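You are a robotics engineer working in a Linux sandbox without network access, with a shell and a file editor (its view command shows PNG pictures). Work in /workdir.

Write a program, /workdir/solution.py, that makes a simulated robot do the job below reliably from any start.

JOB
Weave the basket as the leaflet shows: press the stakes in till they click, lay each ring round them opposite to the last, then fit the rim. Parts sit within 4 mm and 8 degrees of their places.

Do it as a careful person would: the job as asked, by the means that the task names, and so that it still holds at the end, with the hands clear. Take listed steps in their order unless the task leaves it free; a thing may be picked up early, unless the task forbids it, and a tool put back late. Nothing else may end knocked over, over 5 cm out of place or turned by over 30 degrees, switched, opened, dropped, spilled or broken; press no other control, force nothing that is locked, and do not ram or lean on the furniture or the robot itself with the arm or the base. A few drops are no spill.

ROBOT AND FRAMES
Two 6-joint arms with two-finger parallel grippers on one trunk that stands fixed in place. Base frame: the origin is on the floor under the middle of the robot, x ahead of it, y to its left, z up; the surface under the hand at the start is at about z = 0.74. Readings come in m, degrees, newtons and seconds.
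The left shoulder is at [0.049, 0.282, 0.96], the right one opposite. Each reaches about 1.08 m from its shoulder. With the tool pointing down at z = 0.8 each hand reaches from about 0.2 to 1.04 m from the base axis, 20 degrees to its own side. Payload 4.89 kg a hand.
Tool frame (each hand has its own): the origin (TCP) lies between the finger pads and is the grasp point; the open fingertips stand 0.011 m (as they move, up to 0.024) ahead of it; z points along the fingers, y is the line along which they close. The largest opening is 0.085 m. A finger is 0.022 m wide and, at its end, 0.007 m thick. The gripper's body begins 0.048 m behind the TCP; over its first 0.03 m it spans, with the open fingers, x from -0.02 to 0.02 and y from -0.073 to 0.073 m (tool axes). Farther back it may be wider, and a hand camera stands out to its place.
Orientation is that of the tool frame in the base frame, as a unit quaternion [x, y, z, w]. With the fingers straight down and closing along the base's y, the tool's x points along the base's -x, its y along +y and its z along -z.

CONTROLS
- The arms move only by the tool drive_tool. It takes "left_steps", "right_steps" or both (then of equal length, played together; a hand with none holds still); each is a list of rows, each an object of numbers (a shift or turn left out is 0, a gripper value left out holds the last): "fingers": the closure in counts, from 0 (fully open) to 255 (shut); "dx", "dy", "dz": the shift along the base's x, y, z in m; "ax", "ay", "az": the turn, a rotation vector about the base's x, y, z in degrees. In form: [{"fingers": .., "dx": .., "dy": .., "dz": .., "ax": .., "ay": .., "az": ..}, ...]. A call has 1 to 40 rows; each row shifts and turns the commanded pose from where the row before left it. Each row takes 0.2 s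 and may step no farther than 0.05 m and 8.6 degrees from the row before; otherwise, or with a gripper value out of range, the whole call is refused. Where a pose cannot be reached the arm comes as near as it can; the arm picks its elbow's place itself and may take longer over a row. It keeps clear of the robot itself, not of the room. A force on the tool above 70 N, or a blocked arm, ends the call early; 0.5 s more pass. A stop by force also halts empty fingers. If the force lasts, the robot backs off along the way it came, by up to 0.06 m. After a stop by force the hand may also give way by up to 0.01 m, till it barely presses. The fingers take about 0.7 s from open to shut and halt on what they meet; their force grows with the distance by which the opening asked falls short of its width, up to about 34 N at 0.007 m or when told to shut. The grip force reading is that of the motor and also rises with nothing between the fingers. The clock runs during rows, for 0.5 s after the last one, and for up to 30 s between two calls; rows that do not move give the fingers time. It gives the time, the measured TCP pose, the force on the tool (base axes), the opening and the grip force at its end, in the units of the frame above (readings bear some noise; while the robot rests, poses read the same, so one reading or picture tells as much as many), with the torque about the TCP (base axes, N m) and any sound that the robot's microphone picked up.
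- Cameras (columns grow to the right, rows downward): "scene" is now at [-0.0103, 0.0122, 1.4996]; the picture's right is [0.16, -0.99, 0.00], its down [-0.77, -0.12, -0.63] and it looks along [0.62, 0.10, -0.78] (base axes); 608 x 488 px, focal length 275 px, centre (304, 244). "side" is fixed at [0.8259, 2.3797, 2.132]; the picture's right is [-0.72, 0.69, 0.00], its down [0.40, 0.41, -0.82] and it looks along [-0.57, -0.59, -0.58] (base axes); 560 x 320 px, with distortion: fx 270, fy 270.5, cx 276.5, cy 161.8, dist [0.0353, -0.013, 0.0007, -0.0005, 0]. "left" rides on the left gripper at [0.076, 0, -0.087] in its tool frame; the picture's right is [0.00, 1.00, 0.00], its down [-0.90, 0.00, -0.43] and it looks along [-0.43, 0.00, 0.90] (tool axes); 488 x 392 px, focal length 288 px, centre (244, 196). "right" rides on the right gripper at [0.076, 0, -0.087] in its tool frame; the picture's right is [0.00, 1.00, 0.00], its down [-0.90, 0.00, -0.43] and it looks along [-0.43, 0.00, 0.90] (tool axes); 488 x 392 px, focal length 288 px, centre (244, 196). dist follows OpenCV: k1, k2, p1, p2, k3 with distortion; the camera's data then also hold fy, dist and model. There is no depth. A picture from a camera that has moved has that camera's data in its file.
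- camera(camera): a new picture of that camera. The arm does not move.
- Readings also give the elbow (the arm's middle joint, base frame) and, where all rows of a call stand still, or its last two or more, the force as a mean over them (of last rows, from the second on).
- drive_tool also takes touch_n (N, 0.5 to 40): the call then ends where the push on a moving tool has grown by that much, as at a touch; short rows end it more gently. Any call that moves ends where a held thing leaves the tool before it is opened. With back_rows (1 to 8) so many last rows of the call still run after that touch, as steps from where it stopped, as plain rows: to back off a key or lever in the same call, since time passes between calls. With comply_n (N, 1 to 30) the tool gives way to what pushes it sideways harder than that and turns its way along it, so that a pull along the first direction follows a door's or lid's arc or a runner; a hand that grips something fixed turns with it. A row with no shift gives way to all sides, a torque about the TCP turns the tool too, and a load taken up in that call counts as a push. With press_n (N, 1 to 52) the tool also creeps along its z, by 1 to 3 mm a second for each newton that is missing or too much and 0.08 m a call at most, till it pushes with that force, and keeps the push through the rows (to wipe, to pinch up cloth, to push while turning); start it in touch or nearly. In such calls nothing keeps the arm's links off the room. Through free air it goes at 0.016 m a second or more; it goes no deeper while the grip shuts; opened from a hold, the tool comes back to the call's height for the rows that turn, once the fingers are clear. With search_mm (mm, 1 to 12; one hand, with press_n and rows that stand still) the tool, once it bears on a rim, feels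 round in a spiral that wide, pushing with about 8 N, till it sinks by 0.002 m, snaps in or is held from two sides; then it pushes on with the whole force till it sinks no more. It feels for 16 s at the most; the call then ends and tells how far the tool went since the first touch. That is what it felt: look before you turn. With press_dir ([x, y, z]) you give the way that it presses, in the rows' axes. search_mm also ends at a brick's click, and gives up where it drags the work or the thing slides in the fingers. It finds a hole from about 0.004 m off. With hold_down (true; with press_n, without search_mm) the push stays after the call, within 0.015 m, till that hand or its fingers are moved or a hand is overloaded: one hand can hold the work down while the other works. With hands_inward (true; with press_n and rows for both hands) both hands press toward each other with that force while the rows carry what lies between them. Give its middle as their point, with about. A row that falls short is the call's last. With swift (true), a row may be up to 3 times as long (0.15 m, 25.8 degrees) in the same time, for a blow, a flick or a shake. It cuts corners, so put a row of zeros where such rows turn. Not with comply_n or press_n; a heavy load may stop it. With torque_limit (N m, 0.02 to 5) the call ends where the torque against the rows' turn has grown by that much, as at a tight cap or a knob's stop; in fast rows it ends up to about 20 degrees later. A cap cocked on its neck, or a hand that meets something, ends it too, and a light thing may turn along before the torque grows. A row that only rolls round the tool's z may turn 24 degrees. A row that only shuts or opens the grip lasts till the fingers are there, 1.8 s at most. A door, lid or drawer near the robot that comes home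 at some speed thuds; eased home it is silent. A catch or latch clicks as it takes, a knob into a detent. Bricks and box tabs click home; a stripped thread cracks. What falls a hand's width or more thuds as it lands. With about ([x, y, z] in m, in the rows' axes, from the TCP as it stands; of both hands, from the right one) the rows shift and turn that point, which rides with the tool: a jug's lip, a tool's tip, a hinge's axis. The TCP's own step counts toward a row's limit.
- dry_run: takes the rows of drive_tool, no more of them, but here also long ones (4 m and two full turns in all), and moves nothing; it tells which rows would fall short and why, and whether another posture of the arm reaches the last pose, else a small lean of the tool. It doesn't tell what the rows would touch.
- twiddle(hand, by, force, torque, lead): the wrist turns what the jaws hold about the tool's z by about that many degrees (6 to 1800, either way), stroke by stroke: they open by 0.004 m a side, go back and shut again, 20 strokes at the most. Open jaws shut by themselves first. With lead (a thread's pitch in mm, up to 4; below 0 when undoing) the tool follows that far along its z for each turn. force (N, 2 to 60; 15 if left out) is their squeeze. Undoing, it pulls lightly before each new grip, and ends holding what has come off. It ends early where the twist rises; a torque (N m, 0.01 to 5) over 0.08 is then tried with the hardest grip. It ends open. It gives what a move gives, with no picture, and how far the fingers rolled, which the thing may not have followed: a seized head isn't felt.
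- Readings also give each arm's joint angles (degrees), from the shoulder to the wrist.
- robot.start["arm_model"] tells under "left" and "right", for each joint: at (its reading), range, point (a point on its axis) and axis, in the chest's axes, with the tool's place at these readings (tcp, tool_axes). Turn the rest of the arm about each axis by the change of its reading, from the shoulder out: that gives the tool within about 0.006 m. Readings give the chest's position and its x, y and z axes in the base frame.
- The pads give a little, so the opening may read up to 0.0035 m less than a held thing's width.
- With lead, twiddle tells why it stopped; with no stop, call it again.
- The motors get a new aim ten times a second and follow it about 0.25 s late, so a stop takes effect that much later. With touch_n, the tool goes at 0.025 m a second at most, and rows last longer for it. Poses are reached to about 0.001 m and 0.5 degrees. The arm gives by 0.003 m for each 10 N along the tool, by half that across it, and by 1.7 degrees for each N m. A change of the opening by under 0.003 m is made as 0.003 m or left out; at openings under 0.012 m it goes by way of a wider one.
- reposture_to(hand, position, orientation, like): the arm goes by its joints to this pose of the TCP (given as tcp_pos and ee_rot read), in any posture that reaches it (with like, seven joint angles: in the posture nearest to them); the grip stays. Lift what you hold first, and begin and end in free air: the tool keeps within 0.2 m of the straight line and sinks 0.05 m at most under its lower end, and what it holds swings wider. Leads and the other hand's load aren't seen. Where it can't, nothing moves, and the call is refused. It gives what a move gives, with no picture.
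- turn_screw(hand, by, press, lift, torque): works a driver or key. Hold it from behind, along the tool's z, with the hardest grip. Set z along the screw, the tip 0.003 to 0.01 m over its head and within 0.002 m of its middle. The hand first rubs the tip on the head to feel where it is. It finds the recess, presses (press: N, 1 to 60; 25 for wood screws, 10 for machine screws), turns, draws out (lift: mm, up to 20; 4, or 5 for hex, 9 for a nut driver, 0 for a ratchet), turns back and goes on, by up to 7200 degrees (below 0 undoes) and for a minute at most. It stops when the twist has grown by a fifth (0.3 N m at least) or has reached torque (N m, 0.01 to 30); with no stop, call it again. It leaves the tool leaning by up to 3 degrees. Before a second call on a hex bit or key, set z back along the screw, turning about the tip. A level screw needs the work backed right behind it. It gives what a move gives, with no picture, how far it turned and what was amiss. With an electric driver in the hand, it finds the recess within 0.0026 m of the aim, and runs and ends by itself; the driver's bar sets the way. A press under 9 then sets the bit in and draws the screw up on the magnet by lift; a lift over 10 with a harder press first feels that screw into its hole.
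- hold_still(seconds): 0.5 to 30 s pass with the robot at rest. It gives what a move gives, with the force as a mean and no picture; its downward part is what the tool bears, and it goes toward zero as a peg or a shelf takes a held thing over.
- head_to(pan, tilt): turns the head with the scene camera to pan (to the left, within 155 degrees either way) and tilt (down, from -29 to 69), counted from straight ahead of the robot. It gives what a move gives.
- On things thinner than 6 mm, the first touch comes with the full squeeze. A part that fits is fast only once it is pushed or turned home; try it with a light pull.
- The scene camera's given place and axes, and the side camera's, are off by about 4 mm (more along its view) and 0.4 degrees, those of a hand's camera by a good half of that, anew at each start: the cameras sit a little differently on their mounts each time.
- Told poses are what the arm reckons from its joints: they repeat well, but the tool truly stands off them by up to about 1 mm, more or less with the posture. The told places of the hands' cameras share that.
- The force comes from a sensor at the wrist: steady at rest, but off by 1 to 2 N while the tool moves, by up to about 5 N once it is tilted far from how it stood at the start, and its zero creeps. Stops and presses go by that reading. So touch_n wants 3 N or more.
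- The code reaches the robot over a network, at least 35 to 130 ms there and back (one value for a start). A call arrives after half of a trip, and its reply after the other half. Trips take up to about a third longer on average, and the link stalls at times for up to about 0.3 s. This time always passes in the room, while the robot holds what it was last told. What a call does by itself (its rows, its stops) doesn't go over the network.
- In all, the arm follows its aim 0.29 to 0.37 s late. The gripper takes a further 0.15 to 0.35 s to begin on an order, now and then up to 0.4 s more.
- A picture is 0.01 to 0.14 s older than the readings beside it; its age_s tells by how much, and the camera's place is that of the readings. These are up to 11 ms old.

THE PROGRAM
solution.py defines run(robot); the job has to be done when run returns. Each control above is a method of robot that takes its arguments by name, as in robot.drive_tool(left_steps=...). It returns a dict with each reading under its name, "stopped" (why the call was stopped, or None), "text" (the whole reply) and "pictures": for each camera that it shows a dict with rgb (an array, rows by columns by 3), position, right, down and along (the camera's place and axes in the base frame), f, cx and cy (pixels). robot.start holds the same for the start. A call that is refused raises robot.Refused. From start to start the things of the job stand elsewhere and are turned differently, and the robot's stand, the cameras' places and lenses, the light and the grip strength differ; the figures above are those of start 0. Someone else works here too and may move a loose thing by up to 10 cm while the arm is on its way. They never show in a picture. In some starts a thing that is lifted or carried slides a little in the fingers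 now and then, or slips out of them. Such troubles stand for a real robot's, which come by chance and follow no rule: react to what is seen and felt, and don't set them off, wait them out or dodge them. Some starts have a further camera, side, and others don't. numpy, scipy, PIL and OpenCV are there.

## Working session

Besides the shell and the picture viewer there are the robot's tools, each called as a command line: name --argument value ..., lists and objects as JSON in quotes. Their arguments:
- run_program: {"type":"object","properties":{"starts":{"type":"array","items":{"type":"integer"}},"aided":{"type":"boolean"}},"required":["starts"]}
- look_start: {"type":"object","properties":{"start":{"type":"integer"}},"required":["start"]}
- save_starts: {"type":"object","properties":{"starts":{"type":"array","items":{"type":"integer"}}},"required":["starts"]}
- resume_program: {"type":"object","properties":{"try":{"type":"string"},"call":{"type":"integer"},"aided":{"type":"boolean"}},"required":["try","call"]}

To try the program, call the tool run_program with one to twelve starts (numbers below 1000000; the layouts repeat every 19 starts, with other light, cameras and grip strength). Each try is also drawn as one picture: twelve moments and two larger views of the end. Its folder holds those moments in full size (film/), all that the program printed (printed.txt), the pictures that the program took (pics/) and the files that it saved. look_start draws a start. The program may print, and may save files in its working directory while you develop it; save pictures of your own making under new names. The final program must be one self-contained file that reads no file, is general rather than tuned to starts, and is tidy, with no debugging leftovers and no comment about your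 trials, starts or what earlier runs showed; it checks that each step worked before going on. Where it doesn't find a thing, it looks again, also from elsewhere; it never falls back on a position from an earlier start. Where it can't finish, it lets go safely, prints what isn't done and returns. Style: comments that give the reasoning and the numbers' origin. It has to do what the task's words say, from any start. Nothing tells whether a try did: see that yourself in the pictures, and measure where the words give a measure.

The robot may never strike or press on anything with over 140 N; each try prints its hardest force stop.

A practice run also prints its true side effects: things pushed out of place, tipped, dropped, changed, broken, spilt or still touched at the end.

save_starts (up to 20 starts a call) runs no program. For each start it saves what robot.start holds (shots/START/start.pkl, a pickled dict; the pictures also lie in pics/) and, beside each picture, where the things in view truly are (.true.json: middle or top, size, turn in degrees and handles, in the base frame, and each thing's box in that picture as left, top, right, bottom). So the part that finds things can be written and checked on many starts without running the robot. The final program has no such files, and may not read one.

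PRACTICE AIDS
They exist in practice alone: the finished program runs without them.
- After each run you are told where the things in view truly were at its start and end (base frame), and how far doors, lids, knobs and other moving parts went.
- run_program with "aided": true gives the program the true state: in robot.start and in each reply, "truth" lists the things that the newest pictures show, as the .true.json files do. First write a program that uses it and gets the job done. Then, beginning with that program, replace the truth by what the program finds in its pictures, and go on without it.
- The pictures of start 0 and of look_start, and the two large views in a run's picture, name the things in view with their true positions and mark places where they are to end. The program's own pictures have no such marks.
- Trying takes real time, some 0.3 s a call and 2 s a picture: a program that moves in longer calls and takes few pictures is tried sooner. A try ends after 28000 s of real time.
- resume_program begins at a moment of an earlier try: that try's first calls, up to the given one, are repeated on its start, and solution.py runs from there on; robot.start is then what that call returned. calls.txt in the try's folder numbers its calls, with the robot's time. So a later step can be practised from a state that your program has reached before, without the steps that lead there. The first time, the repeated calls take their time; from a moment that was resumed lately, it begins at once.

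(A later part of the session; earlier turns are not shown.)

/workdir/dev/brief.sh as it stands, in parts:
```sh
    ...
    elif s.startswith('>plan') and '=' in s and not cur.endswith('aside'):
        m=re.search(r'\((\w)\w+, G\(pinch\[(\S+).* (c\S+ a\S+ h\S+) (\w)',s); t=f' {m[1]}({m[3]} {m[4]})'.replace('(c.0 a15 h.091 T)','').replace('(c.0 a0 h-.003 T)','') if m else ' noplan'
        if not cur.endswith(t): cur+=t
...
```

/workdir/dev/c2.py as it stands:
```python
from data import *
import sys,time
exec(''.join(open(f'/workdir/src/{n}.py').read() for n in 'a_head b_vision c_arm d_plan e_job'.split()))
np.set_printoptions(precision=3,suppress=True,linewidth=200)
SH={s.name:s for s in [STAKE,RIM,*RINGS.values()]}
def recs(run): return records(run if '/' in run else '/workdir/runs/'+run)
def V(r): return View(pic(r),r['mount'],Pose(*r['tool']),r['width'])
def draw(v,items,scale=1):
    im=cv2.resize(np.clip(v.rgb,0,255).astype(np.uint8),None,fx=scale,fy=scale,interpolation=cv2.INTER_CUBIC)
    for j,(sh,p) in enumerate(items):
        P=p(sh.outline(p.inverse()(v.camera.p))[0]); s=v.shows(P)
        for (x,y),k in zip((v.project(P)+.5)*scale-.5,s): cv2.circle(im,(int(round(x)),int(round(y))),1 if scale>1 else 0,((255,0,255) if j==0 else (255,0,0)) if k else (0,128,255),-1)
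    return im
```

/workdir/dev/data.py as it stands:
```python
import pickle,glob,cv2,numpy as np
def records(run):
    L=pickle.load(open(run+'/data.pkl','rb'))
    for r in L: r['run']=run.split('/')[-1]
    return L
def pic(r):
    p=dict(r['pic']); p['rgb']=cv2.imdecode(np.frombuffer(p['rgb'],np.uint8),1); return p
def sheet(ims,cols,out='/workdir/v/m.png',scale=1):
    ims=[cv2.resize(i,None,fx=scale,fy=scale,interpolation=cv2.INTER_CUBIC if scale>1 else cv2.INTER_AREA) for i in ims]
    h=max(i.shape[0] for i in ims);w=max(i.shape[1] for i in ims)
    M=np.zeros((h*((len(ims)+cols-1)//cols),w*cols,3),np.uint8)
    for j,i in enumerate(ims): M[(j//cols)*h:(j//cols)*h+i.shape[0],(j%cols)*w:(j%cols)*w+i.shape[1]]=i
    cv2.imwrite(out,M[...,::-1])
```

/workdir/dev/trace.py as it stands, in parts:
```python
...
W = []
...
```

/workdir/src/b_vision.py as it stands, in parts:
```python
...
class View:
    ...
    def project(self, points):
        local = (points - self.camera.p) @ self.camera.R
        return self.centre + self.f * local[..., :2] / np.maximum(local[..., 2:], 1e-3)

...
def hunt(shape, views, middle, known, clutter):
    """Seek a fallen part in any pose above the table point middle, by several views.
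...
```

run_program --starts '[7,8,13,14]' --aided true

```text
start 7: the program ran to its end; ended at 1030 s after 521 calls; force stops 0; side effects: none; picture: runs/012_start7/film.png
truly, at the start (base frame, m): orange wavy ring middle [0.609, 0.123, 0.745], turned -119.0 degrees; orange wavy ring middle [0.69, -0.248, 0.745], turned -45.0 degrees; white wavy ring middle [0.815, 0.286, 0.745], turned -78.0 degrees; green wavy ring middle [0.81, -0.122, 0.745], turned -52.0 degrees; green wavy ring middle [0.681, -0.11, 0.745], turned -95.0 degrees; white wavy ring middle [0.655, 0.27, 0.745], turned -40.0 degrees; orange wavy ring middle [0.81, -0.247, 0.745], turned -97.0 degrees; orange wavy ring middle [0.832, 0.158, 0.745], turned -58.0 degrees; basket rim middle [0.91, 0.013, 0.744], turned -89.0 degrees; rolled paper stake middle [0.908, -0.138, 0.802], turned 90.0 degrees; rolled paper stake middle [0.908, -0.178, 0.802], turned 90.0 degrees; rolled paper stake middle [0.908, -0.218, 0.802], turned 90.0 degrees; rolled paper stake middle [0.908, -0.258, 0.801], turned 90.0 degrees; rolled paper stake middle [0.952, -0.138, 0.802], turned 90.0 degrees; rolled paper stake middle [0.952, -0.177, 0.802], turned 90.0 degrees; rolled paper stake middle [0.952, -0.217, 0.802], turned 90.0 degrees
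truly, at the end (base frame, m): orange wavy ring middle [0.755, 0.017, 0.783], turned 132.0 degrees; orange wavy ring middle [0.756, 0.019, 0.773], turned -1.0 degrees; white wavy ring middle [0.755, 0.018, 0.823], turned -45.0 degrees; green wavy ring middle [0.754, 0.018, 0.813], turned 0.0 degrees; green wavy ring middle [0.756, 0.018, 0.803], turned -45.0 degrees; white wavy ring middle [0.754, 0.018, 0.793], turned -176.0 degrees; orange wavy ring middle [0.76, -0.011, 0.821], turned -95.0 degrees; orange wavy ring middle [0.832, 0.158, 0.745], turned -58.0 degrees; basket rim middle [0.91, 0.013, 0.744], turned -89.0 degrees; rolled paper stake middle [0.726, 0.046, 0.812], turned 136.0 degrees; rolled paper stake middle [0.755, 0.058, 0.812], turned 135.0 degrees; rolled paper stake middle [0.727, -0.011, 0.812], turned 151.0 degrees; rolled paper stake middle [0.756, -0.022, 0.812], turned 106.0 degrees; rolled paper stake middle [0.715, 0.018, 0.812], turned 166.0 degrees; rolled paper stake middle [0.783, 0.047, 0.812], turned -1.0 degrees; rolled paper stake middle [0.795, 0.018, 0.812], turned 52.0 degrees
HUNTMISS 44 [0.806, 0.018, 0.771] 90
Stopped: no hand can get at the orange ring.  Not fitted: orange ring, orange ring, rim
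{'drive': 418, 'pick': 24, 'poke': 19, 'gauge': 5, 'injected': 8, 'seek': 9, 'hunt': 5, 'set_aside': 1} cpu 66

start 8: the program ran to its end; ended at 1161 s after 573 calls; force stops 0; side effects: none; picture: runs/012_start8/film.png
truly, at the start (base frame, m): orange wavy ring middle [0.47, 0.259, 0.745], turned -139.0 degrees; orange wavy ring middle [0.484, -0.099, 0.745], turned -83.0 degrees; white wavy ring middle [0.735, 0.441, 0.745], turned -91.0 degrees; green wavy ring middle [0.71, 0.028, 0.745], turned -52.0 degrees; green wavy ring middle [0.492, 0.064, 0.745], turned -95.0 degrees; white wavy ring middle [0.535, 0.41, 0.745], turned -40.0 degrees; orange wavy ring middle [0.681, -0.102, 0.745], turned -102.0 degrees; orange wavy ring middle [0.751, 0.314, 0.745], turned 15.0 degrees; basket rim middle [0.806, 0.161, 0.744], turned -178.0 degrees; rolled paper stake middle [0.808, 0.012, 0.802], turned 90.0 degrees; rolled paper stake middle [0.808, -0.028, 0.802], turned 90.0 degrees; rolled paper stake middle [0.808, -0.068, 0.802], turned 90.0 degrees; rolled paper stake middle [0.808, -0.108, 0.801], turned 90.0 degrees; rolled paper stake middle [0.852, -0.027, 0.802], turned 90.0 degrees; rolled paper stake middle [0.852, -0.067, 0.802], turned 90.0 degrees; rolled paper stake middle [0.852, -0.108, 0.801], turned 90.0 degrees
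truly, at the end (base frame, m): orange wavy ring middle [0.631, 0.186, 0.83], turned -134.0 degrees; orange wavy ring middle [0.656, 0.167, 0.773], turned 2.0 degrees; white wavy ring middle [0.655, 0.167, 0.823], turned -44.0 degrees; green wavy ring middle [0.656, 0.167, 0.813], turned -90.0 degrees; green wavy ring middle [0.656, 0.167, 0.803], turned 45.0 degrees; white wavy ring middle [0.655, 0.168, 0.793], turned -90.0 degrees; orange wavy ring middle [0.656, 0.168, 0.833], turned -179.0 degrees; orange wavy ring middle [0.657, 0.168, 0.783], turned 45.0 degrees; basket rim middle [0.807, 0.162, 0.744], turned -178.0 degrees; rolled paper stake middle [0.627, 0.196, 0.812], turned 120.0 degrees; rolled paper stake middle [0.655, 0.208, 0.812], turned 151.0 degrees; rolled paper stake middle [0.627, 0.14, 0.812], turned 76.0 degrees; rolled paper stake middle [0.655, 0.128, 0.812], turned 91.0 degrees; rolled paper stake middle [0.615, 0.168, 0.812], turned -26.0 degrees; rolled paper stake middle [0.683, 0.197, 0.812], turned 76.0 degrees; rolled paper stake middle [0.695, 0.168, 0.812], turned 106.0 degrees
Stopped: no hand can get at the orange ring.  Not fitted: orange ring, rim
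{'drive': 451, 'pick': 27, 'poke': 16, 'gauge': 6, 'injected': 8, 'seek': 11, 'hunt': 8, 'set_aside': 3} cpu 95

start 13: the program ran to its end; ended at 1345 s after 642 calls; force stops 0; side effects: none; picture: runs/012_start13/film.png
truly, at the start (base frame, m): orange wavy ring middle [0.5, 0.116, 0.745], turned -132.0 degrees; orange wavy ring middle [0.47, -0.139, 0.745], turned -15.0 degrees; white wavy ring middle [0.726, 0.332, 0.745], turned -84.0 degrees; green wavy ring middle [0.71, -0.072, 0.745], turned -52.0 degrees; green wavy ring middle [0.59, -0.072, 0.745], turned -90.0 degrees; white wavy ring middle [0.52, 0.326, 0.745], turned -33.0 degrees; orange wavy ring middle [0.719, -0.192, 0.745], turned -90.0 degrees; orange wavy ring middle [0.747, 0.208, 0.745], turned -41.0 degrees; basket rim middle [0.81, 0.067, 0.744], turned -80.0 degrees; rolled paper stake middle [0.808, -0.088, 0.802], turned 90.0 degrees; rolled paper stake middle [0.808, -0.128, 0.802], turned 90.0 degrees; rolled paper stake middle [0.808, -0.168, 0.802], turned 90.0 degrees; rolled paper stake middle [0.808, -0.208, 0.801], turned 90.0 degrees; rolled paper stake middle [0.852, -0.088, 0.802], turned 90.0 degrees; rolled paper stake middle [0.852, -0.127, 0.802], turned 90.0 degrees; rolled paper stake middle [0.852, -0.167, 0.802], turned 90.0 degrees
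truly, at the end (base frame, m): orange wavy ring middle [0.657, 0.068, 0.783], turned 136.0 degrees; orange wavy ring middle [0.47, -0.139, 0.745], turned -15.0 degrees; white wavy ring middle [0.726, 0.332, 0.745], turned -84.0 degrees; green wavy ring middle [0.711, -0.073, 0.745], turned -52.0 degrees; green wavy ring middle [0.59, -0.073, 0.745], turned -90.0 degrees; white wavy ring middle [0.658, 0.103, 0.785], turned -75.0 degrees; orange wavy ring middle [0.655, 0.068, 0.773], turned -177.0 degrees; orange wavy ring middle [0.747, 0.208, 0.745], turned -41.0 degrees; basket rim middle [0.81, 0.067, 0.744], turned -80.0 degrees; rolled paper stake middle [0.627, 0.095, 0.812], turned 60.0 degrees; rolled paper stake middle [0.655, 0.107, 0.812], turned -176.0 degrees; rolled paper stake middle [0.628, 0.039, 0.812], turned -165.0 degrees; rolled paper stake middle [0.656, 0.027, 0.812], turned 89.0 degrees; rolled paper stake middle [0.616, 0.067, 0.812], turned 165.0 degrees; rolled paper stake middle [0.683, 0.096, 0.812], turned 137.0 degrees; rolled paper stake middle [0.696, 0.068, 0.812], turned -164.0 degrees
Stopped: the white ring would not go in its place.  Not fitted: white ring, green ring, green ring, white ring, orange ring, orange ring, rim
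{'drive': 477, 'pick': 30, 'poke': 30, 'injected': 7, 'seek': 19, 'hunt': 15, 'gauge': 5, 'set_aside': 3} cpu 125

start 14: the program ran to its end; ended at 448 s after 221 calls; force stops 0; side effects: none; picture: runs/012_start14/film.png
truly, at the start (base frame, m): orange wavy ring middle [0.606, 0.058, 0.745], turned -92.0 degrees; orange wavy ring middle [0.627, -0.254, 0.745], turned -30.0 degrees; white wavy ring middle [0.832, 0.28, 0.745], turned -86.0 degrees; green wavy ring middle [0.81, -0.122, 0.745], turned -52.0 degrees; green wavy ring middle [0.598, -0.098, 0.745], turned -108.0 degrees; white wavy ring middle [0.617, 0.248, 0.745], turned -33.0 degrees; orange wavy ring middle [0.796, -0.249, 0.745], turned -91.0 degrees; orange wavy ring middle [0.81, 0.157, 0.745], turned -45.0 degrees; basket rim middle [0.91, 0.017, 0.744], turned -80.0 degrees; rolled paper stake middle [0.908, -0.138, 0.802], turned 90.0 degrees; rolled paper stake middle [0.908, -0.178, 0.802], turned 90.0 degrees; rolled paper stake middle [0.908, -0.218, 0.802], turned 90.0 degrees; rolled paper stake middle [0.908, -0.258, 0.801], turned 90.0 degrees; rolled paper stake middle [0.952, -0.138, 0.802], turned 90.0 degrees; rolled paper stake middle [0.952, -0.177, 0.802], turned 90.0 degrees; rolled paper stake middle [0.952, -0.217, 0.802], turned 90.0 degrees
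truly, at the end (base frame, m): orange wavy ring middle [0.606, 0.058, 0.745], turned -92.0 degrees; orange wavy ring middle [0.627, -0.254, 0.745], turned -30.0 degrees; white wavy ring middle [0.832, 0.28, 0.745], turned -86.0 degrees; green wavy ring middle [0.81, -0.122, 0.745], turned -52.0 degrees; green wavy ring middle [0.598, -0.098, 0.745], turned -108.0 degrees; white wavy ring middle [0.617, 0.248, 0.745], turned -33.0 degrees; orange wavy ring middle [0.796, -0.249, 0.745], turned -91.0 degrees; orange wavy ring middle [0.81, 0.157, 0.745], turned -45.0 degrees; basket rim middle [0.91, 0.018, 0.744], turned -80.0 degrees; rolled paper stake middle [0.727, 0.047, 0.812], turned 135.0 degrees; rolled paper stake middle [0.755, 0.058, 0.812], turned 134.0 degrees; rolled paper stake middle [0.726, -0.01, 0.812], turned -166.0 degrees; rolled paper stake middle [0.795, 0.018, 0.812], turned -150.0 degrees; rolled paper stake middle [0.715, 0.018, 0.812], turned 165.0 degrees; rolled paper stake middle [0.783, 0.046, 0.812], turned 48.0 degrees; rolled paper stake middle [0.845, 0.026, 0.744], turned 26.0 degrees
Stopped: no hand can get at the stake.  Not fitted: stake, orange ring, orange ring, white ring, green ring, green ring, white ring, orange ring, orange ring, rim
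{'drive': 174, 'pick': 11, 'poke': 10, 'injected': 2, 'seek': 3, 'hunt': 3, 'gauge': 2} cpu 36
```

```bash
cd /workdir; sed -i "s/t=f' {m\[1\]}({m\[3\]} {m\[4\]})'/t=f' {m[1]}({m[3]} {m[4]})'.replace('(c.0 a15 h.091 T)','').replace('(c.0 a0 h-.003 T)','') if m else ' noplan'/; s/elif s.startswith('>plan') and '=' in s:/elif s.startswith('>plan') and '=' in s and not cur.endswith('aside'):/" dev/brief.sh; for r in runs/012*; do echo $r; dev/brief.sh $(basename $r); done
```

```text
runs/012_start13
stake: r b0 p12 presT
stake: r DROP H.89t73 U1 @[.725 .011 .759] t73 y120 r(c.3 a60 h.041 T) b1 p0 GT p0 p0 p12 presT
stake: r b0 p12 presT
stake: r DROP H.94t90 U0 @[.757 .007 .743] t90 y125 r(c1.2 a60 h.052 T) r(c1.1 a60 h.063 T) b1 p0 GT p0 b0 p0 p1 p1 b1 p12 presT
stake: r b-1 p12 presT
stake: r b0 p11 presT
stake: r DROP H.94t82 U2 @[.691 -.051 .752] t82 y107 r(c1.2 a60 h.052 T) p-1 GT p11 presT
stake: r DROP H.94t90 U4 @[.642 -.069 .743] t90 y123 noplan Trouble('no hand can get at the stake')
stake: H.92t91 U2 r(c1.3 a60 h.041 T) p0 GT b-1 p0 p0 p0 p0 p0 p0 p0 p0 p0 presF aside H.91t90 U2 @[.616 .210 .743] t90 y120 r(c1.0 a60 h.074 T) b1 p0 GT b0 p0 p0 p11 presT
orange ring: r r(c.0 a0 h-.003 F) nopick aside DROP @[.467 -.019 .75] t0 y-19 r gone nopick @[.408 .029 .75] t0 y-21 r r(c.0 a0 h-.003 F) nopick aside @[.421 .004 .75] t0 y2 r b1 threT is_lT
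orange ring: l DROP @[.543 .102 .75] t0 y-47 l threT is_lT
white ring: l DROP H.73t34 @[.657 .106 .789] t34 y-78 l gone nopick H.73t35 @[.657 .106 .789] t35 y15 l gone nopick H.73t34 @[.657 .106 .789] t34 y15 l gone nopick H.72t35 @[.657 .106 .789] t35 y15 l gone nopick H.73t34 @[.657 .106 .789] t34 y-77 l gone nopick H.73t35 @[.657 .106 .789] t35 y15 l gone nopick H.73t35 @[.657 .106 .789] t35 y15 l gone nopick H.73t35 @[.657 .106 .789] t35 y-165 l gone nopick H.71t35 @[.657 .106 .789] t35 y103 l gone nopick Trouble('the white ring would not go in its place')
runs/012_start14
stake: r b0 p10 presT
stake: r p11 presT
stake: r p11 presT
stake: r DROP H.96t90 U0 @[.867 -.062 .743] t90 y125 r(c1.0 a60 h.074 T) p-1 GT p12 presT
stake: r p11 presT
stake: r DROP H.93t91 U5 @[.845 .025 .743] t90 y116 noplan Trouble('no hand can get at the stake')
stake: r p10 presT
stake: r p-1 p-1 GT p11 presT
stake: H.88t90 U6 noplan Trouble('no hand can get at the stake')
runs/012_start7
stake: r b0 p12 presT
stake: r b-1 p0 p1 GT p10 presT
stake: r(c1.5 a30 h.091 T) b0 p0 p0 GT p12 presT
stake: r p12 presT
stake: r DROP H.94t90 U1 @[.831 -.118 .754] t90 y128 r(c.6 a60 h.063 T) r(c1.1 a60 h.063 T) b1 p-1 GT p11 presT
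stake: r DROP b0 H1.77t90 U5 @[.807 .017 .773] t90 y140 r(c.7 a90 h.008 F) nopick aside H.94t90 U0 @[.549 -.037 .743] t90 y0 r(c1.0 a60 h.074 T) p0 GT b1 p12 presT
stake: r p12 presT
stake: r DROP b0 H.89t64 U6 @[.809 -.014 .767] t64 y126 r(c1.2 a60 h.052 T) p-1 GT p0 b-1 p0 b0 p0 p0 p12 presT
orange ring: r DROP @[.718 -.157 .749] t0 y-31 r threT is_lT
orange ring: r DROP @[.653 .101 .749] t0 y-31 r threT is_lT
white ring: l DROP @[.717 .121 .749] t0 y11 l b1 threT is_lT
green ring: l DROP @[.696 -.091 .749] t0 y-4 r threT is_lT
green ring: r b0 threT is_lT
white ring: l b1 threT is_lT
orange ring: r DROP b0 H.77t1 @[.760 -.014 .824] t53 y-87 noplan Trouble('no hand can get at the orange ring')
runs/012_start8
stake: l b0 p0 p0 GT p12 presT
stake: l p12 presT
stake: l(c1.5 a30 h.091 T) DROP H.90t64 U2 @[.690 .113 .766] t64 y146 l(c.7 a45 h.096 T) p0 GT p11 presT
stake: l DROP H.89t90 U1 @[.758 .138 .743] t90 y123 l(c1.7 a90 h.008 F) nopick aside H.95t90 U2 @[.616 .311 .743] t90 y30 l(c1.0 a60 h.074 T) p-1 GT p12 presT
stake: l p0 p0 GT p11 presT
stake: l b1 p12 presT
stake: l DROP H.83t63 U6 @[.639 .107 .767] t63 y98 l(c1.2 a60 h.052 T) b-1 p-1 GT b0 p12 presT
stake: l DROP H.94t90 U0 @[.726 -.093 .743] t90 y125 l(c1.5 a75 h.019 F) nopick aside H.96t90 U2 @[.616 .313 .743] t90 y31 l(c1.0 a60 h.074 T) p-1 GT p11 presT
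orange ring: l DROP H.88t0 @[.618 .107 .766] t23 y179 l threT is_lT
orange ring: l threT is_lT
white ring: l threT is_lT
green ring: l DROP @[.560 .101 .750] t0 y11 l threT is_lT
green ring: l threT is_lT
white ring: l DROP @[.685 .272 .750] t0 y14 l(c.0 a0 h-.003 F) nopick aside @[.655 .347 .750] t0 y-1 l threT is_lT
orange ring: l threT is_lT
orange ring: l DROP H.78t56 @[.629 .188 .833] t56 y-44 noplan Trouble('no hand can get at the orange ring')
```

```bash
cd /workdir/dev; cat > t_last.py <<'E'
from c2 import *
ims=[]
for a in sys.argv[1:]:
    run,_,n=a.partition(':'); L=recs(run); r=L[int(n)] if n else [x for x in L if x['tag']=='hunt'][-1]; W=[V(L[k]) for k in r['views']]; sh=SH[r['shape']]
    F=hunt(sh,W,r['middle'],*r['rest']); print(run,[(p(sh.face.mean(0)),round(p.tilt),round(float(q),2)) for p,q in F[:3]])
    c=F[0][0](sh.face.mean(0)) if F and not n else r['middle']
    for v in W[:4]+[V([x for x in L if x['tag']=='look'][-1]) if not n else W[4]]:
        x,y=np.int32(np.clip(v.project(c),[90,90],[398,302]))*2
        ims.append(draw(v,[(sh,F[0][0])] if F and v is not W[0] else [],2)[y-180:y+180,x-180:x+180])
sheet(ims,5,scale=.9)
E
python t_last.py 012_start7 012_start8 012_start13 012_start14 012_start7:44
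```

```text
012_start7 [(array([0.833, 0.158, 0.75 ]), 1, 0.77), (array([0.833, 0.158, 0.749]), 1, 0.77), (array([0.833, 0.158, 0.749]), 1, 0.77)]
012_start8 [(array([0.629, 0.188, 0.833]), 56, 0.78), (array([0.636, 0.187, 0.824]), 46, 0.5), (array([0.636, 0.134, 0.817]), 76, 0.48)]
012_start13 [(array([0.658, 0.106, 0.79 ]), 35, 0.71), (array([0.658, 0.106, 0.79 ]), 35, 0.71), (array([0.658, 0.106, 0.79 ]), 35, 0.71)]
012_start14 [(array([0.845, 0.025, 0.744]), 90, 0.89), (array([0.845, 0.025, 0.744]), 90, 0.89), (array([0.844, 0.025, 0.75 ]), 98, 0.65)]
012_start7 [(array([0.827, 0.   , 0.774]), 104, 0.63), (array([ 0.823, -0.001,  0.781]), 119, 0.62), (array([ 0.743, -0.043,  0.812]), 7, 0.55)]
```

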